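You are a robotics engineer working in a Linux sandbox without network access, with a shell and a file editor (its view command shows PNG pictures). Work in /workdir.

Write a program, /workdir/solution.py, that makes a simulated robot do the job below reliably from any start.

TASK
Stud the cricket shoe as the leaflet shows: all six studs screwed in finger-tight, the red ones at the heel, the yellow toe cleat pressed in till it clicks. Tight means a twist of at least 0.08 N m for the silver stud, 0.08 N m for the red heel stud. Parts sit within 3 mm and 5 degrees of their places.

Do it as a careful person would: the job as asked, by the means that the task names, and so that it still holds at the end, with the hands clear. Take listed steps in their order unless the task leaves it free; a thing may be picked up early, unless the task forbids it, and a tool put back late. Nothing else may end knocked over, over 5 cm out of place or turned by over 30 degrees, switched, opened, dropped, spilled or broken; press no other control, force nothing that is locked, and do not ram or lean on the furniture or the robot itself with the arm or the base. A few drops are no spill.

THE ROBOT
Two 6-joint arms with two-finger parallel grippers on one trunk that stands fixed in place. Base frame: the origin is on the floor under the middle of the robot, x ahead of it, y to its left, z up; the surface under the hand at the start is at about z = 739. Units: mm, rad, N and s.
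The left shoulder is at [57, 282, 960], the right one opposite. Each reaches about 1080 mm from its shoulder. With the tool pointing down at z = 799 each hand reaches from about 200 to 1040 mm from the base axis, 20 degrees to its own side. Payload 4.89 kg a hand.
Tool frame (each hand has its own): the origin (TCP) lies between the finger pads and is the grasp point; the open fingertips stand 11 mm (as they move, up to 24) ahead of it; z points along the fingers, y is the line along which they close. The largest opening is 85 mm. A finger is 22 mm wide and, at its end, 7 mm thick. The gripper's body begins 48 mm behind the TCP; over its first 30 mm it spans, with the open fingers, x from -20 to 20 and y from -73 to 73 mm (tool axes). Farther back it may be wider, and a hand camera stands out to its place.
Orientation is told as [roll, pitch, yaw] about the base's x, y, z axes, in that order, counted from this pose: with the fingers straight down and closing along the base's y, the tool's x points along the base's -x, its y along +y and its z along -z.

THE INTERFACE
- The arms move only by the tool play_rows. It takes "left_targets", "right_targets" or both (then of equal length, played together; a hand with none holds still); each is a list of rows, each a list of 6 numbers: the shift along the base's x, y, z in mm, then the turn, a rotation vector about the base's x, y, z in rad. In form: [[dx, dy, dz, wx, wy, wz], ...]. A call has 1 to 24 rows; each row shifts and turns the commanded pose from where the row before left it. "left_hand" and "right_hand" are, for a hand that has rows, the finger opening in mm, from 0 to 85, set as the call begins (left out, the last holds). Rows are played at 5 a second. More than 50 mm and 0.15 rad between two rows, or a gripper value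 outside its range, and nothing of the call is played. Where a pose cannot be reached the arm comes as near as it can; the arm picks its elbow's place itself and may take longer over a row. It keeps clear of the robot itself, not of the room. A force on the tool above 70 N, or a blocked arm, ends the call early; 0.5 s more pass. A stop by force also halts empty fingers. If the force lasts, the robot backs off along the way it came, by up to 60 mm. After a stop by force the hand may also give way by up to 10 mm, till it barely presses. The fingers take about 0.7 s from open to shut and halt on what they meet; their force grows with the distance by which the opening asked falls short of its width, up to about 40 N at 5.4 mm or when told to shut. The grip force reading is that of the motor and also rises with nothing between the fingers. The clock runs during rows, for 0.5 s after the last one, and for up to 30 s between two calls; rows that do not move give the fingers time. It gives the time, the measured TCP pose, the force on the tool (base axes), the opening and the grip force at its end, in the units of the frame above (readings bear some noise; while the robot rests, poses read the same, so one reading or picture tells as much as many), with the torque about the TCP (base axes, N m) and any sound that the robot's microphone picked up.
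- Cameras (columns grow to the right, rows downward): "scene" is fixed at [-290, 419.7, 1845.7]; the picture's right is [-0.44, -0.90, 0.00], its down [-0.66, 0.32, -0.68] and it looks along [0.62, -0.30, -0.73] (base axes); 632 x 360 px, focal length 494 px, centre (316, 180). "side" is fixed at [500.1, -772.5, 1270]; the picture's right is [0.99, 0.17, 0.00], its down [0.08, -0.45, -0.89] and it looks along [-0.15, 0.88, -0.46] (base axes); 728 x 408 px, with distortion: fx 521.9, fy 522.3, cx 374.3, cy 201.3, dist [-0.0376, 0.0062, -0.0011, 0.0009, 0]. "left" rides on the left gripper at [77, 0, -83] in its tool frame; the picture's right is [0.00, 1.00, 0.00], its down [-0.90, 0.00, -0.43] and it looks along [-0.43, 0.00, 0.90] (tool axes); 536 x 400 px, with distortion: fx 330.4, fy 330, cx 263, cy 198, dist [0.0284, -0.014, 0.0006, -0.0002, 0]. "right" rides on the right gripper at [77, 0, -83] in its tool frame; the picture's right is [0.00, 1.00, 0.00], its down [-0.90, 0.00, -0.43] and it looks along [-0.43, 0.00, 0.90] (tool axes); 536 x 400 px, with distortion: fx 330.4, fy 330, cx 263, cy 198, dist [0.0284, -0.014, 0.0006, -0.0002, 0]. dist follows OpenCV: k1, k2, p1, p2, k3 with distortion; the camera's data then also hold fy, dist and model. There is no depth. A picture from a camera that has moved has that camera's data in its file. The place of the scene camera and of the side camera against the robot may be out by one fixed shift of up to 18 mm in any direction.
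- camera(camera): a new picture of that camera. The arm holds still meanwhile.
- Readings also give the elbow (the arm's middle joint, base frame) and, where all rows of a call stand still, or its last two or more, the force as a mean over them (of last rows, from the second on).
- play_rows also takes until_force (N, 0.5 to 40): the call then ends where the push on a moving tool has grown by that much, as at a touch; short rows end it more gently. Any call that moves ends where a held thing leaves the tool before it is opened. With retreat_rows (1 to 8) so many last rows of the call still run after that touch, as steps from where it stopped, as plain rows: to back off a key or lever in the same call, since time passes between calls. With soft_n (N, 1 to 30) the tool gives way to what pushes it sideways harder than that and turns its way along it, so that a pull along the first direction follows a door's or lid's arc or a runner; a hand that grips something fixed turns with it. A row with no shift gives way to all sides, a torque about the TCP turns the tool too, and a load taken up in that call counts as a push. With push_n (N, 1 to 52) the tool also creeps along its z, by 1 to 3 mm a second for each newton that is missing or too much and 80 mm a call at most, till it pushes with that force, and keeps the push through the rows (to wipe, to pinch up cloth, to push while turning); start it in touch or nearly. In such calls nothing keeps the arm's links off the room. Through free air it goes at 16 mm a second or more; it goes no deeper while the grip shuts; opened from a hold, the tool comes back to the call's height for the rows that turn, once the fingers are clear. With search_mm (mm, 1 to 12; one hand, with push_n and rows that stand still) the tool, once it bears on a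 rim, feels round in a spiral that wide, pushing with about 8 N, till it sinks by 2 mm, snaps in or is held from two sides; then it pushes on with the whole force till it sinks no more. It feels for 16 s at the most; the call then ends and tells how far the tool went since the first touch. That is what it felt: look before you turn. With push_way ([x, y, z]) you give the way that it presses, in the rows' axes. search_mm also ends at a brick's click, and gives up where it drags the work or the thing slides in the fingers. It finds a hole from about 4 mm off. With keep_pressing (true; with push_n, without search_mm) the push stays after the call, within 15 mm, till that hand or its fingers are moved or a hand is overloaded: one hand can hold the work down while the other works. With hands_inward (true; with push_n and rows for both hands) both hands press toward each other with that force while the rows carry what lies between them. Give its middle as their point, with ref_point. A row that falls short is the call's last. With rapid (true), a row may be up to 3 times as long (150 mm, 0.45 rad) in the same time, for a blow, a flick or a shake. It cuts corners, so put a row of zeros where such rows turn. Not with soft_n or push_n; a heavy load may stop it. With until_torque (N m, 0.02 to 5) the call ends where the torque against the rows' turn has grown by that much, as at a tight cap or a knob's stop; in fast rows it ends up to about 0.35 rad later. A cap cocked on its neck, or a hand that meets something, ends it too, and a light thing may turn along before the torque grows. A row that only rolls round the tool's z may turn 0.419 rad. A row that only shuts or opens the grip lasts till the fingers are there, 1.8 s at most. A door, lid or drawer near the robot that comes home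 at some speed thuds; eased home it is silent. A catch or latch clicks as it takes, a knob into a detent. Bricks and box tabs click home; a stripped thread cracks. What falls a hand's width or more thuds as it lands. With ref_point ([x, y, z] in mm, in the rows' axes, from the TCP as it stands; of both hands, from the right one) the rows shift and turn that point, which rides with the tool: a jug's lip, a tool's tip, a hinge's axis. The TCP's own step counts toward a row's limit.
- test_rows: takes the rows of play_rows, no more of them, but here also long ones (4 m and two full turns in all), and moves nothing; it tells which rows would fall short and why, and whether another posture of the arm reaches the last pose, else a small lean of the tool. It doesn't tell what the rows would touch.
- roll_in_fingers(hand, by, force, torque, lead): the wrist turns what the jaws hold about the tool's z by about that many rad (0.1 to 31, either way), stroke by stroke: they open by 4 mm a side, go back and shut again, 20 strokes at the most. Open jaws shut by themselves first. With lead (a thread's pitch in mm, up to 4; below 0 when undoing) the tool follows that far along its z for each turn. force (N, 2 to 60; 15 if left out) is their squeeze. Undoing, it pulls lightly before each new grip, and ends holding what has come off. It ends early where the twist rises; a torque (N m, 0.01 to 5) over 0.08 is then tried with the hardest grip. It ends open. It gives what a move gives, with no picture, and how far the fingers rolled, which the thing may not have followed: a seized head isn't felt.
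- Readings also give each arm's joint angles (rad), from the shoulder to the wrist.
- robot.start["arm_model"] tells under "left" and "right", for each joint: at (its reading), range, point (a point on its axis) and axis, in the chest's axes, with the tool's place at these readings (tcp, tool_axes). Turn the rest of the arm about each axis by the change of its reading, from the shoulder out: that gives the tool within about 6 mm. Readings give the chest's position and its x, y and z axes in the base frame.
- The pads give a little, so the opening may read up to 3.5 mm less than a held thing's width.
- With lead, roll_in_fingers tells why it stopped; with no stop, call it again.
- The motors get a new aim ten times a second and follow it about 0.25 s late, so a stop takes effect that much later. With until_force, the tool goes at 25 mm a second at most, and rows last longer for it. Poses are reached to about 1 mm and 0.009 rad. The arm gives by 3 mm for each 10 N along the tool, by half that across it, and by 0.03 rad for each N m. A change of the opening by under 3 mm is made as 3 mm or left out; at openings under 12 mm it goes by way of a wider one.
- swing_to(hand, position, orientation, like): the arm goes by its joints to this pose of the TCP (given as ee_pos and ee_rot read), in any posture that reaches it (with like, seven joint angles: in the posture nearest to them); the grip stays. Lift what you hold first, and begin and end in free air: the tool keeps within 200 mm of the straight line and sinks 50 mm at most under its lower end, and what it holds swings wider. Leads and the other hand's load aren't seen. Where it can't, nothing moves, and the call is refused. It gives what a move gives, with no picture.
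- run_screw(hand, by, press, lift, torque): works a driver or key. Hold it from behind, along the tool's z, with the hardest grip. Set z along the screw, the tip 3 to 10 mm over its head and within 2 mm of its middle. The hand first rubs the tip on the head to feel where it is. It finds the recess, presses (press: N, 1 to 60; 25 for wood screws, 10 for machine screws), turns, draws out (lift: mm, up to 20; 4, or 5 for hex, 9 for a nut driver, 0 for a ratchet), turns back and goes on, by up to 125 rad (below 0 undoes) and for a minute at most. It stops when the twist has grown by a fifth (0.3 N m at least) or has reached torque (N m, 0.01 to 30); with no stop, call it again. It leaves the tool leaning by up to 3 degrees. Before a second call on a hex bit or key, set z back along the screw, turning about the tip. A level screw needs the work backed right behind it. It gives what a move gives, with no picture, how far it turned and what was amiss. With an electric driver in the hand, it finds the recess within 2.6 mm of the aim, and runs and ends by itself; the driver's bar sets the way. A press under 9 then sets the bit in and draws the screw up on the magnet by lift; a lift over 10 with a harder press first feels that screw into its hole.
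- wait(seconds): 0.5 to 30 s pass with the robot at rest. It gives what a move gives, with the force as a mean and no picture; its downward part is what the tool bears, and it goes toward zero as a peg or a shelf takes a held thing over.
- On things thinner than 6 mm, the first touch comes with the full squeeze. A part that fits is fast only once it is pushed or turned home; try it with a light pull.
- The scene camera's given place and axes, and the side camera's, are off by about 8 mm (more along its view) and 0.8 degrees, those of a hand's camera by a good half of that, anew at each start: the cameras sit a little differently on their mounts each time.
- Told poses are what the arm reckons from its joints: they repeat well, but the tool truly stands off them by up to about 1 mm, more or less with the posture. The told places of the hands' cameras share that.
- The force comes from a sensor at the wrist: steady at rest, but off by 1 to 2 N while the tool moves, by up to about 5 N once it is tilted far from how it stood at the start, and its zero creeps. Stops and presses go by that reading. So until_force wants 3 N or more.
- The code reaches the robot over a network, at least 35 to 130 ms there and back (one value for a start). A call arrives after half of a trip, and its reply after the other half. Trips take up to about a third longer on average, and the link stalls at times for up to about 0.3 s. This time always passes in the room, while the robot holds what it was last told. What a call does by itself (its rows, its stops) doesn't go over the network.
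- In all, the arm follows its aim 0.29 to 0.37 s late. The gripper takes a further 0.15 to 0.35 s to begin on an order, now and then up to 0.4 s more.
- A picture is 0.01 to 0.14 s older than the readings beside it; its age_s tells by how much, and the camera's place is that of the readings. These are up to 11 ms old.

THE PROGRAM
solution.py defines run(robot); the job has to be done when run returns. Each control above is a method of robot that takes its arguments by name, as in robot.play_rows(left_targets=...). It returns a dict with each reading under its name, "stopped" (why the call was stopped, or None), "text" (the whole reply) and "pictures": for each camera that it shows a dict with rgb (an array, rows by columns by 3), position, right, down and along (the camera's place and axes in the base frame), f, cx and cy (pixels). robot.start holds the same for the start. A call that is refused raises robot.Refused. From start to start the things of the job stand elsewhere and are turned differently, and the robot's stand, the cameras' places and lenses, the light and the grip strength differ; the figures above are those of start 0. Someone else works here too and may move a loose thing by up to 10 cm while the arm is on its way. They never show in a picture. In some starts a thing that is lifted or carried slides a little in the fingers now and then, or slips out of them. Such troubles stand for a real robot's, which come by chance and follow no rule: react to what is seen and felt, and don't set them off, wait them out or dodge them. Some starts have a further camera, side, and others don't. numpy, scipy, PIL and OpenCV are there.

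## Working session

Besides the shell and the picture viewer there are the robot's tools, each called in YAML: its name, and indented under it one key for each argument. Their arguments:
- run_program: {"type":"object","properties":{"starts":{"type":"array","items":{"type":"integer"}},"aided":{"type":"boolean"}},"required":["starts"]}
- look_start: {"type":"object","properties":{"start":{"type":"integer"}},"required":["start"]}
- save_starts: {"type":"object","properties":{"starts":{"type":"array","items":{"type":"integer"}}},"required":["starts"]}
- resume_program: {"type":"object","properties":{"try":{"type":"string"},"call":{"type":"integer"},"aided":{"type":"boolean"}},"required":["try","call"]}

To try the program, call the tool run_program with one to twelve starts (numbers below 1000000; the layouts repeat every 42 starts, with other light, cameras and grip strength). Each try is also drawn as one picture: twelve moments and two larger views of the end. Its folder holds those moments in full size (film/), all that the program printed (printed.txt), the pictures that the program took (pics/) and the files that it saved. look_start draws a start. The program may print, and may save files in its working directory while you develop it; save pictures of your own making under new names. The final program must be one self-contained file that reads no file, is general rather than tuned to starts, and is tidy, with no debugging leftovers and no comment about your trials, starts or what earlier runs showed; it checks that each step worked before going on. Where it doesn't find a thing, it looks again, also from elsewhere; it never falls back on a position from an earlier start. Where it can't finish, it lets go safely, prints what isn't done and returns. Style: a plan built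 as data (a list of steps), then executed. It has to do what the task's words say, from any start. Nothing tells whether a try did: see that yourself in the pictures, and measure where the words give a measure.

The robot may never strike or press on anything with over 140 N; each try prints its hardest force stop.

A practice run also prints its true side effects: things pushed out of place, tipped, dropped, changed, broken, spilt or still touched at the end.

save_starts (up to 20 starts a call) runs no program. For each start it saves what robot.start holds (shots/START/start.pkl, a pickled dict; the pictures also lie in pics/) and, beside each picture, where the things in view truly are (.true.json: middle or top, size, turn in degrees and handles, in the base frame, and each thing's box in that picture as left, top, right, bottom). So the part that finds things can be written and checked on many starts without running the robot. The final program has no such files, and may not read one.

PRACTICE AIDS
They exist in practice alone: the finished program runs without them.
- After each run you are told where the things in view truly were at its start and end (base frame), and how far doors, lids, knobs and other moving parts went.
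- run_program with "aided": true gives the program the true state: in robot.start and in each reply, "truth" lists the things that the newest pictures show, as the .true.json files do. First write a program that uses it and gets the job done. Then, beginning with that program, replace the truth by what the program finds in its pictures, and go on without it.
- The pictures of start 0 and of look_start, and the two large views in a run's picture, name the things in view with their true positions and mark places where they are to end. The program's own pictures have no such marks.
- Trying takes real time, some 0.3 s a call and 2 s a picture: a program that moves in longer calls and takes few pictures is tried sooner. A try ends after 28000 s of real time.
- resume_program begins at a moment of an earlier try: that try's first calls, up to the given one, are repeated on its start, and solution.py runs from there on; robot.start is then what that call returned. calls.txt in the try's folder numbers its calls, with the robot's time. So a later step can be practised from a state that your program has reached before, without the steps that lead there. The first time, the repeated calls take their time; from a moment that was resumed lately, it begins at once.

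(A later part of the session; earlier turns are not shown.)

run_program:
  starts: [620102,722493,589281,652853,943294,294360,321126,232279,365107,895283,686045,604075]

```text
start 620102: the program ran to its end; ended at 1253 s after 572 calls; force stops 0; side effects: none; picture: runs/042_start620102/film.png
truly, at the start (base frame, mm): silver stud middle [420.0, 139.0, 751.0], turned 71.0 degrees; silver stud middle [372.0, -44.0, 751.0], turned 60.0 degrees; silver stud middle [297.0, -155.0, 751.0], turned 40.0 degrees; silver stud middle [405.0, -295.0, 751.0], turned 155.0 degrees; red heel stud middle [433.0, 55.0, 749.0], turned 162.0 degrees; red heel stud middle [310.0, -199.0, 749.0], turned 29.0 degrees; yellow toe cleat middle [345.0, 37.0, 748.0], turned -163.0 degrees; orange nozzle middle [438.0, 256.0, 785.0], turned -94.0 degrees; orange nozzle middle [486.0, 329.0, 785.0], turned -94.0 degrees; long air duct middle [612.0, 319.0, 801.0], turned -89.0 degrees; short air duct middle [610.0, 249.0, 774.0], turned -89.0 degrees; stud leaflet middle [758.0, -26.0, 873.0], turned -110.0 degrees; long stud block middle [381.0, -163.0, 750.0], turned -92.0 degrees; black riser middle [443.0, -375.0, 762.0], turned -88.0 degrees; dark side brush middle [562.0, -415.0, 757.0], turned -92.0 degrees; filter hood middle [396.0, 437.0, 751.0], turned -92.0 degrees
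truly, at the end (base frame, mm): silver stud middle [499.0, -132.0, 917.0], turned 140.0 degrees; silver stud middle [498.0, -84.0, 917.0], turned -97.0 degrees; silver stud middle [553.0, -134.0, 917.0], turned -157.0 degrees; silver stud middle [559.0, -86.0, 917.0], turned -37.0 degrees; red heel stud middle [509.0, 33.0, 920.0], turned -27.0 degrees; red heel stud middle [555.0, 31.0, 920.0], turned -25.0 degrees; yellow toe cleat middle [523.0, -176.0, 917.0], turned 150.0 degrees; charcoal filter middle [400.0, 557.0, 766.0], turned -88.0 degrees; flat tread brush middle [358.0, -513.0, 761.0], turned -94.0 degrees
The shoe is studded.

start 722493: the program ran to its end; ended at 1580 s after 744 calls; force stops 0; side effects: none; picture: runs/042_start722493/film.png
truly, at the start (base frame, mm): silver stud middle [367.0, 136.0, 745.0], turned -2.0 degrees; silver stud middle [334.0, -137.0, 747.0], turned 82.0 degrees; silver stud middle [299.0, -187.0, 747.0], turned 172.0 degrees; silver stud middle [324.0, -298.0, 747.0], turned 167.0 degrees; red heel stud middle [375.0, -41.0, 745.0], turned -75.0 degrees; red heel stud middle [436.0, -239.0, 745.0], turned -140.0 degrees; yellow toe cleat middle [310.0, -93.0, 744.0], turned -151.0 degrees; long air duct middle [588.0, 273.0, 797.0], turned -85.0 degrees; orange nozzle middle [418.0, 198.0, 781.0], turned -90.0 degrees; short air duct middle [590.0, 203.0, 770.0], turned -85.0 degrees; orange nozzle middle [461.0, 275.0, 781.0], turned -90.0 degrees; short stud block middle [386.0, 38.0, 746.0], turned -77.0 degrees; boot warmer base middle [528.0, 441.0, 765.0], turned -88.0 degrees; filter hood middle [365.0, 376.0, 747.0], turned -88.0 degrees; stud leaflet middle [839.0, -205.0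, 870.0], turned -83.0 degrees; dark side brush middle [586.0, -462.0, 753.0], turned -88.0 degrees
truly, at the end (base frame, mm): silver stud middle [501.0, -137.0, 913.0], turned -101.0 degrees; silver stud middle [504.0, -185.0, 913.0], turned -163.0 degrees; silver stud middle [562.0, -135.0, 913.0], turned -38.0 degrees; silver stud middle [558.0, -183.0, 913.0], turned -160.0 degrees; red heel stud middle [504.0, -20.0, 916.0], turned -153.0 degrees; red heel stud middle [550.0, -18.0, 916.0], turned 90.0 degrees; yellow toe cleat middle [532.0, -227.0, 913.0], turned -138.0 degrees; charcoal filter middle [361.0, 496.0, 762.0], turned -84.0 degrees; flat tread brush middle [390.0, -573.0, 757.0], turned -90.0 degrees
Trying to set a silver stud in the near front socket: the left hand was stopped: stopped in row 21 (left hand): the held thing left the tool; the commanded pose is now the measured one.
The shoe is studded.

start 589281: the program ran to its end; ended at 2038 s after 888 calls; force stops 0; side effects: none; picture: runs/042_start589281/film.png
truly, at the start (base frame, mm): silver stud middle [675.0, 180.0, 752.0], turned 124.0 degrees; silver stud middle [630.0, -58.0, 754.0], turned 118.0 degrees; silver stud middle [579.0, -133.0, 754.0], turned 138.0 degrees; silver stud middle [576.0, -248.0, 754.0], turned -9.0 degrees; red heel stud middle [610.0, 59.0, 752.0], turned -166.0 degrees; red heel stud middle [620.0, -160.0, 752.0], turned 64.0 degrees; yellow toe cleat middle [630.0, -18.0, 752.0], turned 54.0 degrees; orange nozzle middle [737.0, 243.0, 788.0], turned -96.0 degrees; long stud block middle [661.0, -173.0, 753.0], turned -94.0 degrees; short stud block middle [704.0, 77.0, 753.0], turned -72.0 degrees
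truly, at the end (base frame, mm): 
w 15 (right hand): the held thing left the tool; the commanded pose is now the measured one.
Trying to set a silver stud in the near front socket: no hand can get at the silver part.
Trying to set a silver stud in the near front socket: no hand can get at the silver part.
Trying to set a silver stud in the near front socket: no hand can get at the silver part.
Trying to set a silver stud in the near front socket: no hand can get at the silver part.
Trying to set a silver stud in the near front socket: no hand can get at the silver part.
Trying to set a silver stud in the near front socket: no silver part is where one was seen.
Trying to set a silver stud in the near front socket: no hand can get at the silver part.
Trying to set a silver stud in the near front socket: the silver part is not seen in front of the fingers.
Trying to set a silver stud in the near front socket: no hand can get at the silver part.
Trying to set a silver stud in the near front socket: no hand can get at the silver part.
Trying to set a silver stud in the near front socket: no hand can get at the silver part.
Trying to set a silver stud in the near front socket: the silver part is not seen in front of the fingers.
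Trying to set a silver stud in the near front socket: no hand can get at the silver part.
Trying to set a silver stud in the near front socket: no hand can get at the silver part.
Trying to set a silver stud in the near front socket: no hand can get at the silver part.
Trying to set a silver stud in the near front socket: no hand can get at the silver part.
Trying to set a silver stud in the near front socket: no silver part is where one was seen.
Trying to set a silver stud in the near front socket: no hand can get at the silver part.
Trying to set a silver stud in the near front socket: no silver part is where one was seen.
Trying to set a silver stud in the near front socket: no hand can get at the silver part.
Trying to set a silver stud in the near front socket: no hand can get at the silver part.
Trying to set a silver stud in the near front socket: no hand can get at the silver part.
Not done: set a silver stud in the near front socket; tighten the near front stud; inspect the near front stud; set a red stud in the far heel socket; tighten the far heel stud; inspect the far heel stud; set a red stud in the near heel socket; tighten the near heel stud; inspect the near heel stud; set a yellow cleat in the toe socket; press home the toe cleat; inspect the toe cleat

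start 652853: the program ran to its end; ended at 1657 s after 894 calls; force stops 0; side effects: none; picture: runs/042_start652853/film.png
truly, at the start (base frame, mm): silver stud middle [729.0, 215.0, 743.0], turned 55.0 degrees; silver stud middle [635.0, -64.0, 743.0], turned -169.0 degrees; silver stud middle [653.0, -196.0, 743.0], turned -87.0 degrees; silver stud middle [642.0, -265.0, 743.0], turned 6.0 degrees; red heel stud middle [666.0, 119.0, 742.0], turned -176.0 degrees; red heel stud middle [610.0, -222.0, 742.0], turned -22.0 degrees; yellow toe cleat middle [778.0, 43.0, 741.0], turned -69.0 degrees; long stud block middle [702.0, -136.0, 743.0], turned -96.0 degrees; orange nozzle middle [787.0, 278.0, 778.0], turned -98.0 degrees
truly, at the end (base frame, mm): silver stud middle [822.0, -113.0, 910.0], turned -108.0 degrees; silver stud middle [885.0, -71.0, 910.0], turned -10.0 degrees; silver stud middle [825.0, -65.0, 910.0], turned 74.0 degrees; silver stud middle [875.0, -118.0, 910.0], turned 132.0 degrees; red heel stud middle [889.0, 46.0, 913.0], turned 159.0 degrees; red heel stud middle [843.0, 51.0, 913.0], turned -86.0 degrees; yellow toe cleat middle [843.0, -158.0, 910.0], turned 105.0 degrees
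Trying to set a silver stud in the far front socket: the right hand was stopped: stopped in row 22 (right hand): the held thing left the tool; the commanded pose is now the measured one.
The shoe is studded.

start 943294: the program ran to its end; ended at 1359 s after 627 calls; force stops 0; side effects: none; picture: runs/042_start943294/film.png
truly, at the start (base frame, mm): silver stud middle [282.0, 209.0, 754.0], turned 152.0 degrees; silver stud middle [260.0, -65.0, 754.0], turned 5.0 degrees; silver stud middle [373.0, -131.0, 754.0], turned -98.0 degrees; silver stud middle [253.0, -233.0, 754.0], turned -8.0 degrees; red heel stud middle [303.0, 85.0, 753.0], turned -19.0 degrees; red heel stud middle [267.0, -171.0, 753.0], turned -62.0 degrees; yellow toe cleat middle [382.0, 44.0, 752.0], turned 96.0 degrees; long air duct middle [570.0, 346.0, 805.0], turned -90.0 degrees; orange nozzle middle [444.0, 358.0, 789.0], turned -95.0 degrees; orange nozzle middle [395.0, 285.0, 789.0], turned -95.0 degrees; short air duct middle [567.0, 276.0, 778.0], turned -90.0 degrees; boot warmer base middle [524.0, 519.0, 773.0], turned -93.0 degrees; stud leaflet middle [771.0, 27.0, 877.0], turned -95.0 degrees; dark side brush middle [509.0, -386.0, 761.0], turned -93.0 degrees; boot warmer leaflet middle [777.0, 506.0, 877.0], turned -93.0 degrees; filter hood middle [356.0, 467.0, 755.0], turned -93.0 degrees
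truly, at the end (base frame, mm): silver stud middle [511.0, -58.0, 921.0], turned -95.0 degrees; silver stud middle [450.0, -55.0, 921.0], turned -159.0 degrees; silver stud middle [450.0, -103.0, 921.0], turned 20.0 degrees; silver stud middle [504.0, -106.0, 921.0], turned -161.0 degrees; red heel stud middle [463.0, 61.0, 924.0], turned -82.0 degrees; red heel stud middle [509.0, 59.0, 924.0], turned -85.0 degrees; yellow toe cleat middle [473.0, -147.0, 921.0], turned 56.0 degrees; orange nozzle middle [444.0, 358.0, 789.0], turned -95.0 degrees; charcoal filter middle [362.0, 587.0, 770.0], turned -89.0 degrees; filter hood middle [356.0, 467.0, 755.0], turned -93.0 degrees; flat tread brush middle [304.0, -481.0, 765.0], turned -95.0 degrees; boot warmer base middle [524.0, 519.0, 773.0], turned -93.0 degrees
The shoe is studded.

start 294360: the program ran to its end; ended at 1333 s after 599 calls; force stops 0; side effects: none; picture: runs/042_start294360/film.png
truly, at the start (base frame, mm): silver stud middle [378.0, 175.0, 755.0], turned -69.0 degrees; silver stud middle [282.0, -91.0, 755.0], turned 133.0 degrees; silver stud middle [313.0, -166.0, 755.0], turned 48.0 degrees; silver stud middle [294.0, -256.0, 755.0], turned 62.0 degrees; red heel stud middle [432.0, 64.0, 754.0], turned 128.0 degrees; red heel stud middle [434.0, -175.0, 754.0], turned 24.0 degrees; yellow toe cleat middle [327.0, -5.0, 753.0], turned -1.0 degrees; stud leaflet middle [705.0, -86.0, 878.0], turned -87.0 degrees; dark side brush middle [562.0, -392.0, 762.0], turned -87.0 degrees; long air duct middle [550.0, 343.0, 806.0], turned -84.0 degrees; black riser middle [440.0, -363.0, 767.0], turned -83.0 degrees; orange nozzle middle [423.0, 342.0, 790.0],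 turned -89.0 degrees; orange nozzle middle [382.0, 265.0, 790.0], turned -89.0 degrees; short air duct middle [554.0, 273.0, 779.0], turned -84.0 degrees
truly, at the end (base frame, mm): silver stud middle [471.0, -68.0, 922.0], turned 83.0 degrees; silver stud middle [532.0, -65.0, 922.0], turned -35.0 degrees; silver stud middle [475.0, -116.0, 922.0], turned 140.0 degrees; silver stud middle [529.0, -114.0, 922.0], turned 82.0 degrees; red heel stud middle [472.0, 49.0, 925.0], turned 97.0 degrees; red heel stud middle [518.0, 51.0, 925.0], turned 30.0 degrees; yellow toe cleat middle [503.0, -158.0, 922.0], turned -53.0 degrees; flat tread brush middle [367.0, -507.0, 766.0], turned -89.0 degrees; boot warmer base middle [487.0, 510.0, 774.0], turned -87.0 degrees; charcoal filter middle [319.0, 562.0, 771.0], turned -83.0 degrees; orange nozzle middle [423.0, 342.0, 790.0], turned -89.0 degrees
The shoe is studded.

start 321126: the program ran to its end; ended at 1413 s after 630 calls; force stops 0; side effects: none; picture: runs/042_start321126/film.png
truly, at the start (base frame, mm): silver stud middle [455.0, 126.0, 758.0], turned -84.0 degrees; silver stud middle [316.0, -92.0, 758.0], turned -134.0 degrees; silver stud middle [442.0, -133.0, 758.0], turned -117.0 degrees; silver stud middle [308.0, -278.0, 758.0], turned 31.0 degrees; red heel stud middle [390.0, 70.0, 756.0], turned 164.0 degrees; red heel stud middle [407.0, -188.0, 756.0], turned -155.0 degrees; yellow toe cleat middle [451.0, 40.0, 756.0], turned -166.0 degrees; long air duct middle [567.0, 333.0, 809.0], turned -84.0 degrees; orange nozzle middle [399.0, 255.0, 792.0], turned -89.0 degrees; short air duct middle [571.0, 263.0, 781.0], turned -84.0 degrees; orange nozzle middle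 [441.0, 332.0, 792.0], turned -89.0 degrees; short stud block middle [352.0, 59.0, 757.0], turned -83.0 degrees; black riser middle [458.0, -373.0, 770.0], turned -83.0 degrees; boot warmer base middle [504.0, 500.0, 776.0], turned -87.0 degrees; long stud block middle [369.0, -137.0, 757.0], turned -88.0 degrees; filter hood middle [342.0, 432.0, 759.0], turned -87.0 degrees
truly, at the end (base frame, mm): silver stud middle [546.0, -124.0, 925.0], turned 17.0 degrees; silver stud middle [493.0, -126.0, 925.0], turned -42.0 degrees; silver stud middle [488.0, -79.0, 925.0], turned 24.0 degrees; silver stud middle [549.0, -76.0, 925.0], turned -154.0 degrees; red heel stud middle [535.0, 41.0, 927.0], turned -89.0 degrees; red heel stud middle [489.0, 39.0, 927.0], turned 93.0 degrees; yellow toe cleat middle [521.0, -168.0, 924.0], turned 169.0 degrees; flat tread brush middle [385.0, -517.0, 768.0], turned -89.0 degrees; charcoal filter middle [336.0, 552.0, 773.0], turned -83.0 degrees; boot warmer base middle [504.0, 500.0, 776.0], turned -87.0 degrees; orange nozzle middle [441.0, 332.0, 792.0], turned -89.0 degrees; filter hood middle [342.0, 432.0, 759.0], turned -87.0 degrees
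Trying to set a red stud in the near heel socket: no red part is where one was seen.
The shoe is studded.

start 232279: the program ran to its end; ended at 1460 s after 652 calls; force stops 0; side effects: none; picture: runs/042_start232279/film.png
truly, at the start (base frame, mm): silver stud middle [475.0, 79.0, 752.0], turned 157.0 degrees; silver stud middle [310.0, -72.0, 752.0], turned 55.0 degrees; silver stud middle [373.0, -226.0, 752.0], turned -111.0 degrees; silver stud middle [477.0, -223.0, 752.0], turned 180.0 degrees; red heel stud middle [330.0, 35.0, 750.0], turned 20.0 degrees; red heel stud middle [320.0, -199.0, 750.0], turned 29.0 degrees; yellow toe cleat middle [429.0, -6.0, 750.0], turned 122.0 degrees; long stud block middle [408.0, -249.0, 752.0], turned -85.0 degrees; black riser middle [465.0, -409.0, 764.0], turned -85.0 degrees; orange nozzle middle [423.0, 220.0, 787.0], turned -91.0 degrees; dark side brush middle [586.0, -442.0, 759.0], turned -89.0 degrees; orange clamp knob middle [375.0, -422.0, 751.0], turned -89.0 degrees; orange nozzle middle [466.0, 296.0, 787.0], turned -91.0 degrees
truly, at the end (base frame, mm): silver stud middle [503.0, -115.0, 919.0], turned -54.0 degrees; silver stud middle [564.0, -114.0, 919.0], turned -98.0 degrees; silver stud middle [506.0, -163.0, 919.0], turned 77.0 degrees; silver stud middle [560.0, -162.0, 919.0], turned -101.0 degrees; red heel stud middle [507.0, 2.0, 921.0], turned -30.0 degrees; red heel stud middle [553.0, 3.0, 921.0], turned -27.0 degrees; yellow toe cleat middle [533.0, -206.0, 918.0], turned 130.0 degrees; charcoal filter middle [368.0, 519.0, 768.0], turned -85.0 degrees; flat tread brush middle [388.0, -551.0, 763.0], turned -91.0 degrees
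The shoe is studded.

start 365107: the program ran to its end; ended at 1536 s after 692 calls; force stops 0; side effects: none; picture: runs/042_start365107/film.png
truly, at the start (base frame, mm): silver stud middle [301.0, 114.0, 743.0], turned 157.0 degrees; silver stud middle [399.0, -151.0, 743.0], turned 89.0 degrees; silver stud middle [381.0, -201.0, 743.0], turned -53.0 degrees; silver stud middle [352.0, -341.0, 743.0], turned 88.0 degrees; red heel stud middle [251.0, 58.0, 742.0], turned -123.0 degrees; red heel stud middle [359.0, -289.0, 742.0], turned -18.0 degrees; yellow toe cleat middle [254.0, -32.0, 741.0], turned -157.0 degrees; stud leaflet middle [739.0, -203.0, 866.0], turned -100.0 degrees; long air duct middle [553.0, 284.0, 794.0], turned -89.0 degrees; short air duct middle [550.0, 214.0, 767.0], turned -89.0 degrees; orange nozzle middle [427.0, 294.0, 778.0], turned -94.0 degrees; light switch rocker middle [883.0, -461.0, 1237.0], turned to 7.0 degrees (shut -7.0, open 7.0); orange nozzle middle [378.0, 221.0, 778.0], turned -94.0 degrees; dark side brush middle [497.0, -450.0, 750.0], turned -92.0 degrees; black riser middle [378.0, -410.0, 755.0], turned -88.0 degrees; boot warmer base middle [505.0, 456.0, 762.0], turned -92.0 degrees
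truly, at the end (base frame, mm): silver stud middle [436.0, -119.0, 910.0], turned -42.0 degrees; silver stud middle [497.0, -121.0, 910.0], turned -100.0 degrees; silver stud middle [436.0, -167.0, 910.0], turned 18.0 degrees; silver stud middle [490.0, -169.0, 910.0], turned -103.0 degrees; red heel stud middle [494.0, -4.0, 913.0], turned 90.0 degrees; red heel stud middle [448.0, -2.0, 913.0], turned 25.0 degrees; yellow toe cleat middle [460.0, -211.0, 910.0], turned 169.0 degrees; charcoal filter middle [343.0, 523.0, 759.0], turned -88.0 degrees
truly, parts that move: light switch rocker turns from -7 (shut) to 7 (open) degrees: 7 at the start, 7 to 7 on the way, 7 at the end
Trying to set a silver stud in the far ball socket: the silver part is not seen in front of the fingers.
Trying to set a silver stud in the near front socket: no silver part is where one was seen.
The shoe is studded.

start 895283: the program ran to its end; ended at 1248 s after 603 calls; force stops 0; side effects: none; picture: runs/042_start895283/film.png
truly, at the start (base frame, mm): silver stud middle [368.0, 133.0, 746.0], turned 157.0 degrees; silver stud middle [304.0, -75.0, 746.0], turned 161.0 degrees; silver stud middle [341.0, -128.0, 746.0], turned 176.0 degrees; silver stud middle [326.0, -339.0, 746.0], turned 36.0 degrees; red heel stud middle [339.0, 28.0, 744.0], turned -163.0 degrees; red heel stud middle [436.0, -206.0, 744.0], turned -108.0 degrees; yellow toe cleat middle [441.0, 4.0, 743.0], turned 11.0 degrees; orange nozzle middle [455.0, 227.0, 780.0], turned -97.0 degrees; orange nozzle middle [506.0, 298.0, 780.0], turned -97.0 degrees; long air duct middle [632.0, 281.0, 796.0], turned -92.0 degrees; short air duct middle [626.0, 211.0, 769.0],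 turned -92.0 degrees; light switch rocker middle [926.0, -479.0, 1239.0], turned to 7.0 degrees (shut -7.0, open 7.0)
truly, at the end (base frame, mm): silver stud middle [547.0, -168.0, 912.0], turned -40.0 degrees; silver stud middle [556.0, -121.0, 912.0], turned -37.0 degrees; silver stud middle [496.0, -115.0, 912.0], turned 20.0 degrees; silver stud middle [493.0, -163.0, 912.0], turned 78.0 degrees; red heel stud middle [513.0, 1.0, 915.0], turned 30.0 degrees; red heel stud middle [559.0, -4.0, 915.0], turned -90.0 degrees; yellow toe cleat middle [515.0, -208.0, 912.0], turned 55.0 degrees; charcoal filter middle [434.0, 530.0, 761.0], turned -91.0 degrees
truly, parts that move: light switch rocker turns from -7 (shut) to 7 (open) degrees: 7 at the start, 7 to 7 on the way, 7 at the end
The shoe is studded.

start 686045: the program ran to its end; ended at 1946 s after 1054 calls; force stops 0; side effects: none; picture: runs/042_start686045/film.png
truly, at the start (base frame, mm): silver stud middle [805.0, 123.0, 754.0], turned -50.0 degrees; silver stud middle [808.0, -54.0, 754.0], turned 173.0 degrees; silver stud middle [775.0, -114.0, 754.0], turned 24.0 degrees; silver stud middle [653.0, -248.0, 754.0], turned 37.0 degrees; red heel stud middle [680.0, 81.0, 752.0], turned 88.0 degrees; red heel stud middle [760.0, -165.0, 752.0], turned 58.0 degrees; yellow toe cleat middle [763.0, 62.0, 752.0], turned 103.0 degrees
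truly, at the end (base frame, mm): silver stud middle [838.0, -98.0, 921.0], turned -160.0 degrees; silver stud middle [891.0, -102.0, 921.0], turned 50.0 degrees; silver stud middle [839.0, -50.0, 921.0], turned 144.0 degrees; silver stud middle [900.0, -54.0, 921.0], turned 142.0 degrees; red heel stud middle [899.0, 63.0, 923.0], turned -143.0 degrees; red heel stud middle [854.0, 66.0, 923.0], turned -83.0 degrees; yellow toe cleat middle [861.0, -143.0, 920.0], turned 3.0 degrees
Trying to set a silver stud in the far front socket: the right hand was stopped: stopped in row 24 (right hand): the held thing left the tool; the commanded pose is now the measured one.
Trying to set a yellow cleat in the toe socket: no yellow part is where one was seen.
The shoe is studded.

start 604075: the program ran to its end; ended at 1583 s after 741 calls; force stops 0; side effects: none; picture: runs/042_start604075/film.png
truly, at the start (base frame, mm): silver stud middle [633.0, 128.0, 757.0], turned -119.0 degrees; silver stud middle [543.0, -50.0, 757.0], turned 13.0 degrees; silver stud middle [507.0, -142.0, 757.0], turned -25.0 degrees; silver stud middle [591.0, -289.0, 757.0], turned -157.0 degrees; red heel stud middle [648.0, 91.0, 755.0], turned 56.0 degrees; red heel stud middle [615.0, -237.0, 755.0], turned -1.0 degrees; yellow toe cleat middle [564.0, 84.0, 756.0], turned -89.0 degrees; long stud block middle [581.0, -127.0, 756.0], turned -90.0 degrees; orange nozzle middle [622.0, 294.0, 791.0], turned -92.0 degrees; short stud block middle [568.0, 161.0, 756.0], turned -87.0 degrees; orange nozzle middle [666.0, 369.0, 791.0], turned -92.0 degrees; orange clamp knob middle [563.0, -347.0, 756.0], turned -90.0 degrees; black riser middle [653.0, -336.0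, 769.0], turned -86.0 degrees
truly, at the end (base frame, mm): silver stud middle [752.0, -91.0, 923.0], turned 93.0 degrees; silver stud middle [698.0, -91.0, 923.0], turned 149.0 degrees; silver stud middle [757.0, -42.0, 923.0], turned 155.0 degrees; silver stud middle [696.0, -43.0, 923.0], turned 32.0 degrees; red heel stud middle [748.0, 74.0, 926.0], turned 102.0 degrees; red heel stud middle [702.0, 74.0, 926.0], turned 161.0 degrees; yellow toe cleat middle [724.0, -134.0, 923.0], turned -96.0 degrees
Trying to set a red stud in the far heel socket: the left hand was stopped: stopped in row 24 (left hand): the held thing left the tool; the commanded pose is now the measured one.
Trying to set a red stud in the near heel socket: the right hand was stopped: stopped in row 9 (right hand): the held thing left the tool; the commanded pose is now the measured one.
The shoe is studded.
```

View /workdir/runs/042_start589281/film.png

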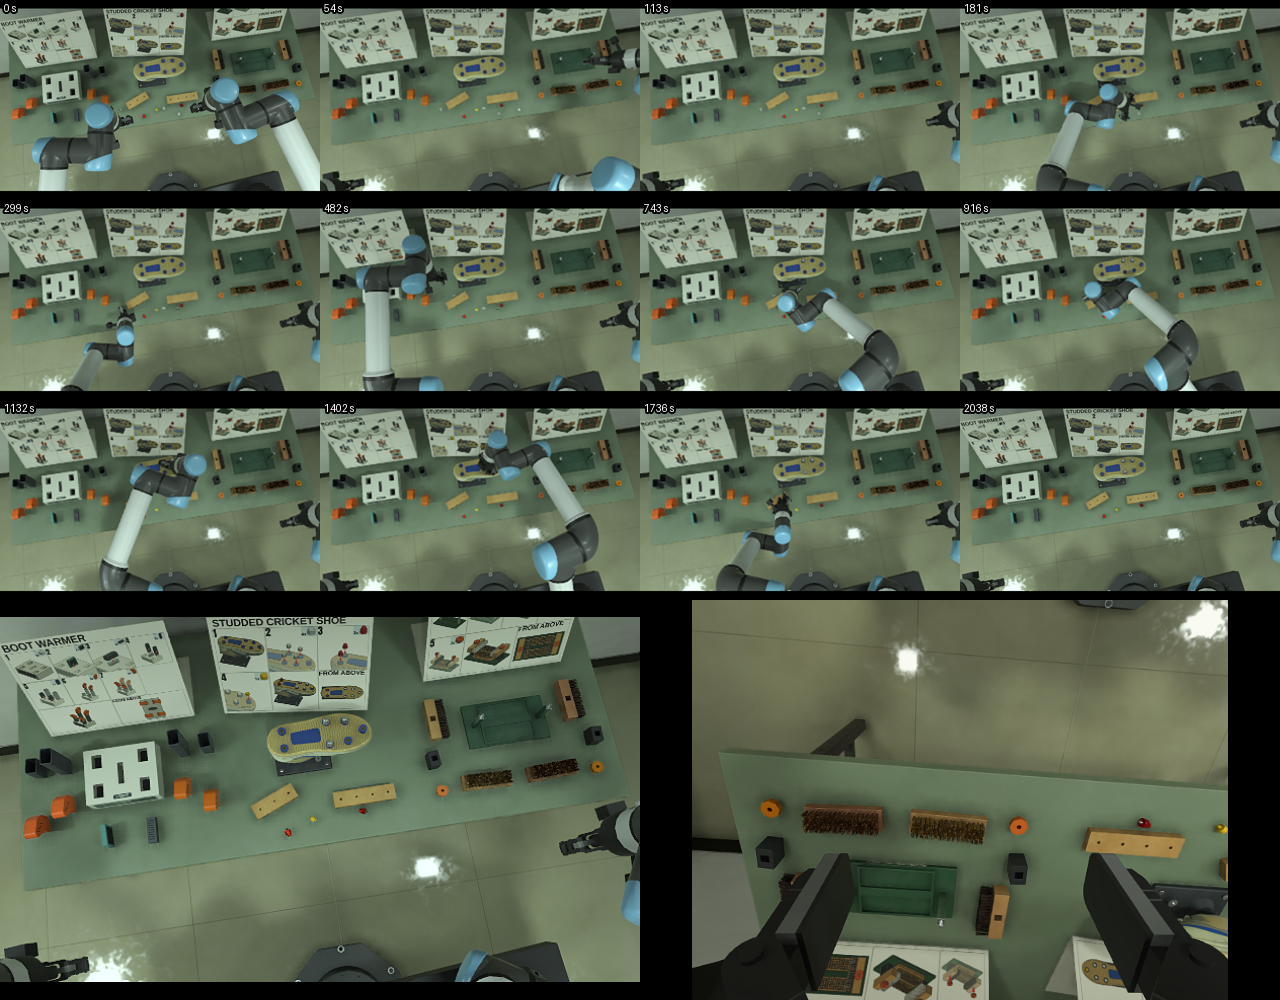

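```bash
cd /workdir && head -c 900 runs/042_start589281/printed.txt; ls runs/042_start589281; ls runs/042_start589281/pics | wc -l; ls runs/042_start589281/pics | tail -30; grep -n "left the tool" runs/042_start589281/calls.txt | head; cat dev/mont.py
```

```text
Trying to set a silver stud in the far ball socket: the right hand was stopped: stopped in row 8 (right hand): the held thing left the tool; the commanded pose is now the measured one.
Trying to set a silver stud in the far ball socket: the right hand was stopped: stopped in row 4 (right hand): the held thing left the tool; the commanded pose is now the measured one.
Trying to set a silver stud in the far ball socket: the right hand was stopped: stopped in row 8 (right hand): the held thing left the tool; the commanded pose is now the measured one.
Trying to set a silver stud in the near ball socket: the right hand was stopped: stopped in row 2 (right hand): the held thing left the tool; the commanded pose is now the measured one.
Trying to set a silver stud in the near ball socket: the right hand was stopped: stopped in row 15 (right hand): the held thing left the tool; the commanded pocalls.txt
film
film.png
pics
printed.txt
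solution.py
556
924_left.json
924_left.png
926_left.json
926_left.png
928_left.json
928_left.png
930_left.json
930_left.png
932_left.json
932_left.png
934_left.json
934_left.png
937_left.json
937_left.png
939_left.json
939_left.png
941_left.json
941_left.png
943_left.json
943_left.png
945_left.json
945_left.png
947_left.json
947_left.png
949_left.json
949_left.png
951_left.json
951_left.png
953_left.json
953_left.png
import sys
from PIL import Image, ImageDraw
import argparse
ap=argparse.ArgumentParser(); ap.add_argument('out'); ap.add_argument('files',nargs='+'); ap.add_argument('-c',type=int,default=3); ap.add_argument('-s',type=float,default=1); ap.add_argument('-r',action='store_true'); ap.add_argument('--crop',default=None)
a=ap.parse_args()
ims=[]
for f in a.files:
    im=Image.open(f).convert('RGB')
    if a.crop: im=im.crop(eval(a.crop))
    if a.r: im=im.rotate(180)
    im=im.resize((int(im.width*a.s),int(im.height*a.s)),Image.LANCZOS)
    ImageDraw.Draw(im).text((2,2),f.replace('runs/','').replace('pics/','')[-30:],fill=(255,255,0))
    ims.append(im)
w=max(i.width for i in ims);h=max(i.height for i in ims)
c=min(a.c,len(ims))
o=Image.new('RGB',(w*c,h*((len(ims)+c-1)//c)))
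for i,im in enumerate(ims): o.paste(im,((i%c)*w,(i//c)*h))
o.save(a.out)
```

```bash
cd /workdir && cat runs/042_start589281/printed.txt | cut -c1-130 | head -12; ls runs/042_start589281/pics/*.png | wc -l; ls runs/042_start589281/pics/*.png | sed 's/.*\///; s/.png//' | tr '\n' ' '; sed -n '380,384p' runs/042_start589281/calls.txt | cut -c1-200
```

```text
Trying to set a silver stud in the far ball socket: the right hand was stopped: stopped in row 8 (right hand): the held thing left
Trying to set a silver stud in the far ball socket: the right hand was stopped: stopped in row 4 (right hand): the held thing left
Trying to set a silver stud in the far ball socket: the right hand was stopped: stopped in row 8 (right hand): the held thing left
Trying to set a silver stud in the near ball socket: the right hand was stopped: stopped in row 2 (right hand): the held thing lef
Trying to set a silver stud in the near ball socket: the right hand was stopped: stopped in row 15 (right hand): the held thing le
Trying to set a silver stud in the near front socket: no hand can get at the silver part.
Trying to set a silver stud in the near front socket: no hand can get at the silver part.
Trying to set a silver stud in the near front socket: no hand can get at the silver part.
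Trying to set a silver stud in the near front socket: no hand can get at the silver part.
Trying to set a silver stud in the near front socket: no hand can get at the silver part.
Trying to set a silver stud in the near front socket: no silver part is where one was seen.
Trying to set a silver stud in the near front socket: no hand can get at the silver part.
278
000_left 000_right 000_scene 000_side 004_left 006_left 009_left 011_left 014_left 016_left 019_left 021_left 025_right 028_right 030_right 033_right 035_right 038_right 041_right 044_right 046_right 049_right 055_right 070_right 072_right 075_right 077_right 080_right 082_right 085_right 090_left 092_left 095_left 097_left 099_left 102_left 104_left 107_left 109_left 111_left 116_right 128_right 130_right 133_right 135_right 137_right 139_right 142_right 146_left 149_left 151_left 153_left 155_left 158_left 160_left 162_left 164_left 166_left 170_left 176_left 183_left 185_left 187_left 192_right 200_right 206_right 208_right 211_right 215_right 227_right 229_right 231_right 233_right 235_right 237_right 240_right 244_left 246_left 248_left 250_left 252_left 255_left 257_left 259_left 261_left 263_left 268_right 275_right 328_right 330_right 332_right 334_right 337_right 344_right 350_right 352_right 354_right 358_right 364_right 370_right 372_right 374_right 378_right 385_right 450_right 452_right 454_right 456_right 460_right 467_right 474_right 476_right 478_right 480_right 482_right 484_right 487_right 491_left 493_left 495_left 497_left 499_left 501_left 503_left 505_left 507_left 509_left 514_left 520_left 526_left 528_left 530_left 534_right 545_right 547_right 549_right 551_right 553_right 555_right 557_right 561_left 564_left 566_left 568_left 570_left 572_left 574_left 576_left 578_left 580_left 585_right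 593_right 599_right 601_right 603_right 607_left 613_left 620_left 622_left 624_left 628_right 635_right 705_right 707_right 709_right 711_right 713_right 715_right 717_right 719_right 721_right 723_right 726_right 728_right 730_right 732_right 734_right 736_right 738_right 740_right 742_right 744_right 746_right 748_right 750_right 752_right 754_right 756_right 758_right 762_right 764_right 766_right 768_right 770_right 772_right 774_right 776_right 778_right 780_right 784_left 786_left 788_left 790_left 792_left 794_left 796_left 799_left 801_left 803_left 805_left 808_left 810_left 812_left 814_left 816_left 819_left 821_left 823_left 825_left 827_left 829_left 831_left 833_left 835_left 838_left 841_right 843_right 845_right 847_right 849_right 851_right 853_right 855_right 857_right 859_right 861_right 863_right 865_right 867_right 869_right 872_right 874_right 876_right 878_right 880_right 882_right 884_right 886_right 888_right 890_right 892_right 894_right 896_right 898_right 900_right 905_right 907_right 909_right 912_right 914_right 916_right 918_right 922_left 924_left 926_left 928_left 930_left 932_left 934_left 937_left 939_left 941_left 943_left 945_left 947_left 949_left 951_left 953_left 380 865.1 s wait
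381 866.3 s wait
382 867.4 s wait
383 868.8 s play_rows
384 869.9 s wait
```

```bash
cd /workdir && cat src/f_plan.py
```

```text
# ---------------------------------------------------------------- choosing how to move a part

LEANS = np.radians(np.linspace(-63, 63, 37))    # of the hand, about the line along which it closes
ASIDES = np.linspace(-6, 6, 49)                 # of the part, from the middle of the pads
YAWS = np.arange(72) * np.pi / 36
SEATED = 6.0                                    # height of a fitted part's waist over its socket
STROKE_OPENING = 25.0

# tool: the pose that takes the part. carried, rested: the poses of tool and part when the part
# has been put down on the origin.
Grasp = namedtuple("Grasp", "cost tool width lean carried rested")
# At a socket, the hand can turn clockwise from the yaw `start` by `span`.
Stroke = namedtuple("Stroke", "cost start span")
Pick = namedtuple("Pick", "cost arm grasp opening")
Move = namedtuple("Move", "pick frame")
Sweep = namedtuple("Sweep", "cost arm start shift")


def fingertips_on(point, axes):
    """Tool poses with these axes that lay the lowest edge of the shut fingertips on a point."""
    edge = PAD * np.clip(-10 * axes[..., 2, :1], -1, 1)
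    return pose(point - edge * axes[..., 0] - TIP * axes[..., 2], axes)


def grasps(part, closing, new_axis, leans=LEANS, asides=ASIDES, on_flats=False):
    """Ways to take a part with the fingers closing along a line, and put it down with a new axis."""
    axes = part.frame[:3, :3]
    righting = turn(swing(part.axis, new_axis))
    righting = turn(UP * np.arctan2(*(righting @ closing)[:2])) @ righting
    heights = np.array([waist_height(part.kind, axes), waist_height(part.kind, righting @ axes)])
    rested = pose(UP * heights[1], righting @ axes)
    heights[1] = SEATED + 1 if on_flats else heights[1]
    extent = part_outline(part.kind) @ (closing @ axes)
    middle = part.centre + closing * (extent.max() + extent.min()) / 2
    aside, depth = grid(asides, np.arange(-0.5, 4.6, 0.25)).T
    hand = hand_shape(STROKE_OPENING)
    hand = hand[hand[:, 3] > 0] - (0, 0, TIP, 0)
    for lean in leans:
        put_axes = turn((0, lean, 0)) @ FINGERS_DOWN
        pick_axes = righting.T @ put_axes
        x, y, z = -np.array([pick_axes[2], put_axes[2]]).T[..., None]
        gap = (heights[:, None] - PAD * abs(x) + aside * x - 20 * abs(y) - depth * z).min(axis=0)
        deepest = np.clip(4.5 * np.cos(lean) - 4.7 * abs(np.sin(lean)) - 1.5, 0, 2.5) if on_flats else 4.5
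        quality = np.minimum(depth, 3.5) - 0.15 * abs(aside) + 0.3 * np.minimum(gap, 3)
        quality[(gap < (0.9 if on_flats else -BRUSH)) | (depth > deepest)] = -np.inf
        best = quality.argmax()
        if np.isfinite(quality[best]) and np.all(-np.hstack([x, y, z]) @ hand[:, :3].T > hand[:, 3] - 1):
            tool = pose(middle - pick_axes @ (aside[best], 0, TIP - depth[best]), pick_axes)
            cost = 8 * np.sum((1 - z) ** 2) - quality[best] + 12 * abs(closing @ part.axis)
            yield Grasp(cost, tool, np.ptp(extent), lean, rested @ np.linalg.inv(part.frame) @ tool, rested)


def lines_across(part):
    """Directions in which the fingers can close across a part's body."""
    around = heading(YAWS[::12 if SHAPES[part.kind].threaded else 4]) @ part.frame[:3, :3].T
    level = unit(np.cross(UP, part.axis))
    return [line for line in around if abs(line[2]) < 0.2] + ([level, -level] if np.sin(part.tilt) > 0.2 else [])


def standing_grasps(part):
    return [grasp for line in lines_across(part) for grasp in grasps(part, line, UP)]


def shifting_grasps(part, further_lines=()):
    """Grasps from any side that put a part down just as it lay."""
    lines = [*heading(YAWS[::3] + np.arctan2(part.axis[1], part.axis[0])), *further_lines]
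    return [grasp for line, aside in product(lines, (0, -6.5, 6.5))
            for grasp in grasps(part, line, part.axis, LEANS[::3], [aside])]


def laying_grasps(part):
    """Grasps that put a part down on its side if its head points downward, else just as it lay."""
    lying = SHAPES[part.kind].resting_tilts[2]
    if part.tilt < lying + 0.1:
        return shifting_grasps(part)
    return [grasp for line in lines_across(part) for sign in (1, -1)
            for grasp in grasps(part, line, turn(sign * lying * line) @ UP, LEANS[::2])]


def longest_stroke(arm, seat, lean, threaded):
    """The longest turn, in whole flats of a stud, that a leaning hand can make around a socket."""
    tools = yawed(seat, YAWS) @ pose(axes=turn((0, lean, 0)) @ FINGERS_DOWN) @ pose(UP * (1 - TIP))
    good = arm.at_ease(tools) & arm.at_ease(shifted(tools, UP * 35))
    good[good] = arm.room(tools[good], STROKE_OPENING, fingertips=False) > 4
    runs = np.cumprod([np.roll(good, k) for k in range(len(good))], axis=0).sum(axis=0)
    free = (runs.max() - 1) * YAWS[1]
    span = (runs.max() - 1) // 12 * np.pi / 3 if threaded else 0.0
    if free < (1.04 if threaded else 0.5):
        return Stroke(np.inf, 0, 0)
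    cost = 30 * abs(lean) + 60 * max(abs(lean) - 0.6, 0) + (8 / span if threaded else 2 / free)
    return Stroke(cost, YAWS[runs.argmax()] - (free - span) / 2, span)


def cramp(arm, tools, opening, skip):
    """A cost for lack of room on the way in to each pose; infinite where there is none."""
    room = np.where(arm.at_ease(tools) & arm.at_ease(backed(tools)), 20.0, -1)
    for poses in (tools, backed(tools, 0), backed(tools, BACK_OFF / 2), backed(tools)):
        good = room > 0
        room[good] = np.minimum(room[good], arm.room(poses[good], opening, skip))
    return np.where(room > 0, 30 / (np.abs(room) + 3), np.inf)


def open_ground(world, near, skip=None):
    """Free spots on the table that lie apart; first those with room around them and near a place."""
    spots = apply(world.shoe, grid(range(-300, 301, 15), range(-240, -79, 15), [0]))
    room, inward = world.room(spots + UP * 10, skip), within(world.table_edge, spots)[:, 1]
    cost = norm(spots - near) / 12 - np.minimum(room, 55) - 0.4 * np.minimum(inward, 130)
    cost[(room < 24) | (inward < 45)] = np.inf
    while np.isfinite(cost.min()):
        spot = spots[cost.argmin()]
        cost[norm(spots - spot) < 35] = np.inf
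        yield spot


def placings(pick, spot, skip=None):
    """Frames on a spot at which the picked part can be left, the best first."""
    frames = yawed(spot, YAWS[::3])
    tools = frames @ pick.grasp.carried
    cost = cramp(pick.arm, tools, pick.grasp.width + 12, skip) + 0.5 * pick.arm.effort(tools, pick.grasp.tool)
    return frames[np.argsort(cost)[:np.isfinite(cost).sum()]] @ pick.grasp.rested


def resting_place(world, pick, near):
    for spot in open_ground(world, near):
        for frame in placings(pick, spot):
            return frame
    raise Trouble("there is no room to put the part down")


class Planner:
    """Finds the next move that brings a part closer to being fitted in one socket."""

    def __init__(self, world, arms, socket, kind):
        self.world, self.arms = world, arms
        seat = socket_mouth(world.shoe, socket) + UP * SEATED
        strokes = {(arm, lean): longest_stroke(arm, seat, lean, SHAPES[kind].threaded)
                   for arm in arms for lean in LEANS}
        least = min(stroke.cost for stroke in strokes.values())
        if np.isinf(least):
            raise Trouble(f"no hand can work at the {socket} socket")
        self.strokes = {key: stroke for key, stroke in strokes.items() if stroke.cost < least + 9}
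        self.patience = 0   # how many more places to put a part down will be considered

    def picks(self, part, options):
        """The grasps that each hand has room for, the best first. Failures shake up the order."""
        result = []
        for arm, gap, width in product(self.arms, (5.0, 2.5), {round(grasp.width) for grasp in options}):
            group = [grasp for grasp in options if round(grasp.width) == width]
            costs = cramp(arm, np.array([grasp.tool for grasp in group]), width + 2 * gap, part)
            costs += arm.random.uniform(0, 3 * part.failures, len(group)) - gap
            result += [Pick(grasp.cost + cost, arm, grasp, width + 2 * gap)
                       for grasp, cost in zip(group, costs) if np.isfinite(cost)]
        return sorted(result, key=lambda pick: pick.cost)

    def fitting_pick(self, part, frame):
        """The best pick, if any, from which the part, lying at a frame, goes straight into the socket."""
        there, leans = Part(part.kind, frame), {lean for _, lean in self.strokes}
        if there.tilt > 0.8:
            return None
        options = [grasp for line in lines_across(there) for grasp in grasps(there, line, UP, leans, on_flats=True)]
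        picks = [pick for pick in self.picks(part, options) if (pick.arm, pick.grasp.lean) in self.strokes]
        return min(picks, key=lambda pick: pick.cost + self.strokes[pick.arm, pick.grasp.lean].cost, default=None)

    def restaging(self, part, picks, useful, tries):
        """A Move with one of the picks that leaves the part at a useful frame; or None."""
        def times_tried(option):
            spot, pick = option
            return sum(norm((place_of(frame) - spot)[:2]) < 30 and abs(frame[2, 2] - pick.grasp.rested[2, 2]) < 0.2
                       for frame in part.left_at)

        picks = [pick for arm in self.arms for pick in [pick for pick in picks if pick.arm is arm][:5:2]]
        picks.sort(key=lambda pick: pick.cost)
        for spot, pick in sorted(product(open_ground(self.world, part.centre, part), picks), key=times_tried):
            self.patience -= 1
            for frame in placings(pick, spot, part)[:tries]:
                self.patience -= 1
                if self.patience < 0:
                    return None
                if useful(part, frame):
                    return Move(pick, frame)
        return None

    def next_move(self, part):
        """The most useful move on the table that can be found for a part; or None."""
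        for find in (self.standing_move, self.laying_move, self.clearing_move):
            self.patience = 1500
            move = find(part)
            if move:
                return move
        return None

    def standing_move(self, part, frame=None):
        """Stands the part, from where it lies or from a frame, where it can be picked for fitting."""
        there = part if frame is None else Part(part.kind, frame)
        return self.restaging(part, self.picks(part, standing_grasps(there)), self.fitting_pick, 2)

    def laying_move(self, part):
        """Lays the part where it can be stood up, even if it rolls a little."""
        def roomy(part, frame):
            return all(self.standing_move(part, pose(place_of(frame), turn(yaw * UP) @ frame[:3, :3]))
                       for yaw in (0, -0.3, 0.3))
        return self.restaging(part, self.picks(part, laying_grasps(part)), roomy, 24)

    def clearing_move(self, part):
        """Gets the part out of a tight place, however it lies, with no smaller margins than that takes."""
        walls = [sign * frame[:3, k] for frame, _ in self.world.boxes() for k in (0, 1) for sign in (1, -1)]
        options = shifting_grasps(part, walls)
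        for self.world.caution in (1.0, 0.5, 0.1):
            picks = self.picks(part, options)
            if picks:
                break
        self.world.caution = 1.0
        return self.restaging(part, picks, lambda _, frame: norm(place_of(frame) - part.centre) > 30, 1)

    def sweep(self, part):
        """A way to push the part into the open with the shut fingers, along with its neighbours; or None."""
        world = self.world
        wall, _ = min(world.boxes(), key=lambda box: box_distance(*box, part.centre))
        bearing, behind, aside, lean, spin = grid(YAWS[::9], (22, 32, 44), (-6, 0, 6), LEANS[::6], YAWS[::18]).T
        lanes = pose(part.centre, wall[:3, :3]) @ yawed((0, 0, 0), bearing)
        starts = lanes @ fingertips_on(np.c_[-behind, aside, np.full(len(lanes), -3)],
                                       turn(np.outer(spin, UP)) @ leaning(np.outer(lean, (0, 1, 0)), 0))
        shifts = lanes[:, :3, 0] * (behind[:, None] + 8)
        ahead = apply(lanes, [(far, 0, 0) for far in (6, 15, 25, 40, 55)])
        room = [cramp(arm, starts, 0, None) for arm in self.arms]
        loose, world.parts = world.parts, []
        freedom = np.minimum(world.room(ahead), within(world.table_edge, ahead)[..., 1] - 15)
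        sweeps = []
        for arm, cost in zip(self.arms, room):
            cost += 20 * abs(lean) + 0.1 * behind - np.interp(freedom, (-10, 6, 30), (-100, 0, 20)).mean(axis=1)
            cost += arm.random.uniform(0, 2 + 3 * part.failures, len(cost))
            for share in (0.25, 0.5, 0.75, 1):
                good = np.isfinite(cost)
                cost[good] += cramp(arm, shifted(starts, share * shifts)[good], 0, None) / 4
            sweeps.append(Sweep(cost.min(), arm, starts[cost.argmin()], shifts[cost.argmin()]))
        world.parts = loose
        return min((sweep for sweep in sweeps if sweep.cost < 70), key=lambda sweep: sweep.cost, default=None)
```

```bash
cd /workdir && P=runs/042_start589281/pics; python dev/mont.py /tmp/m.png $P/707_right.png $P/709_right.png $P/711_right.png $P/752_right.png -c 2
```

```text
(no output)
```

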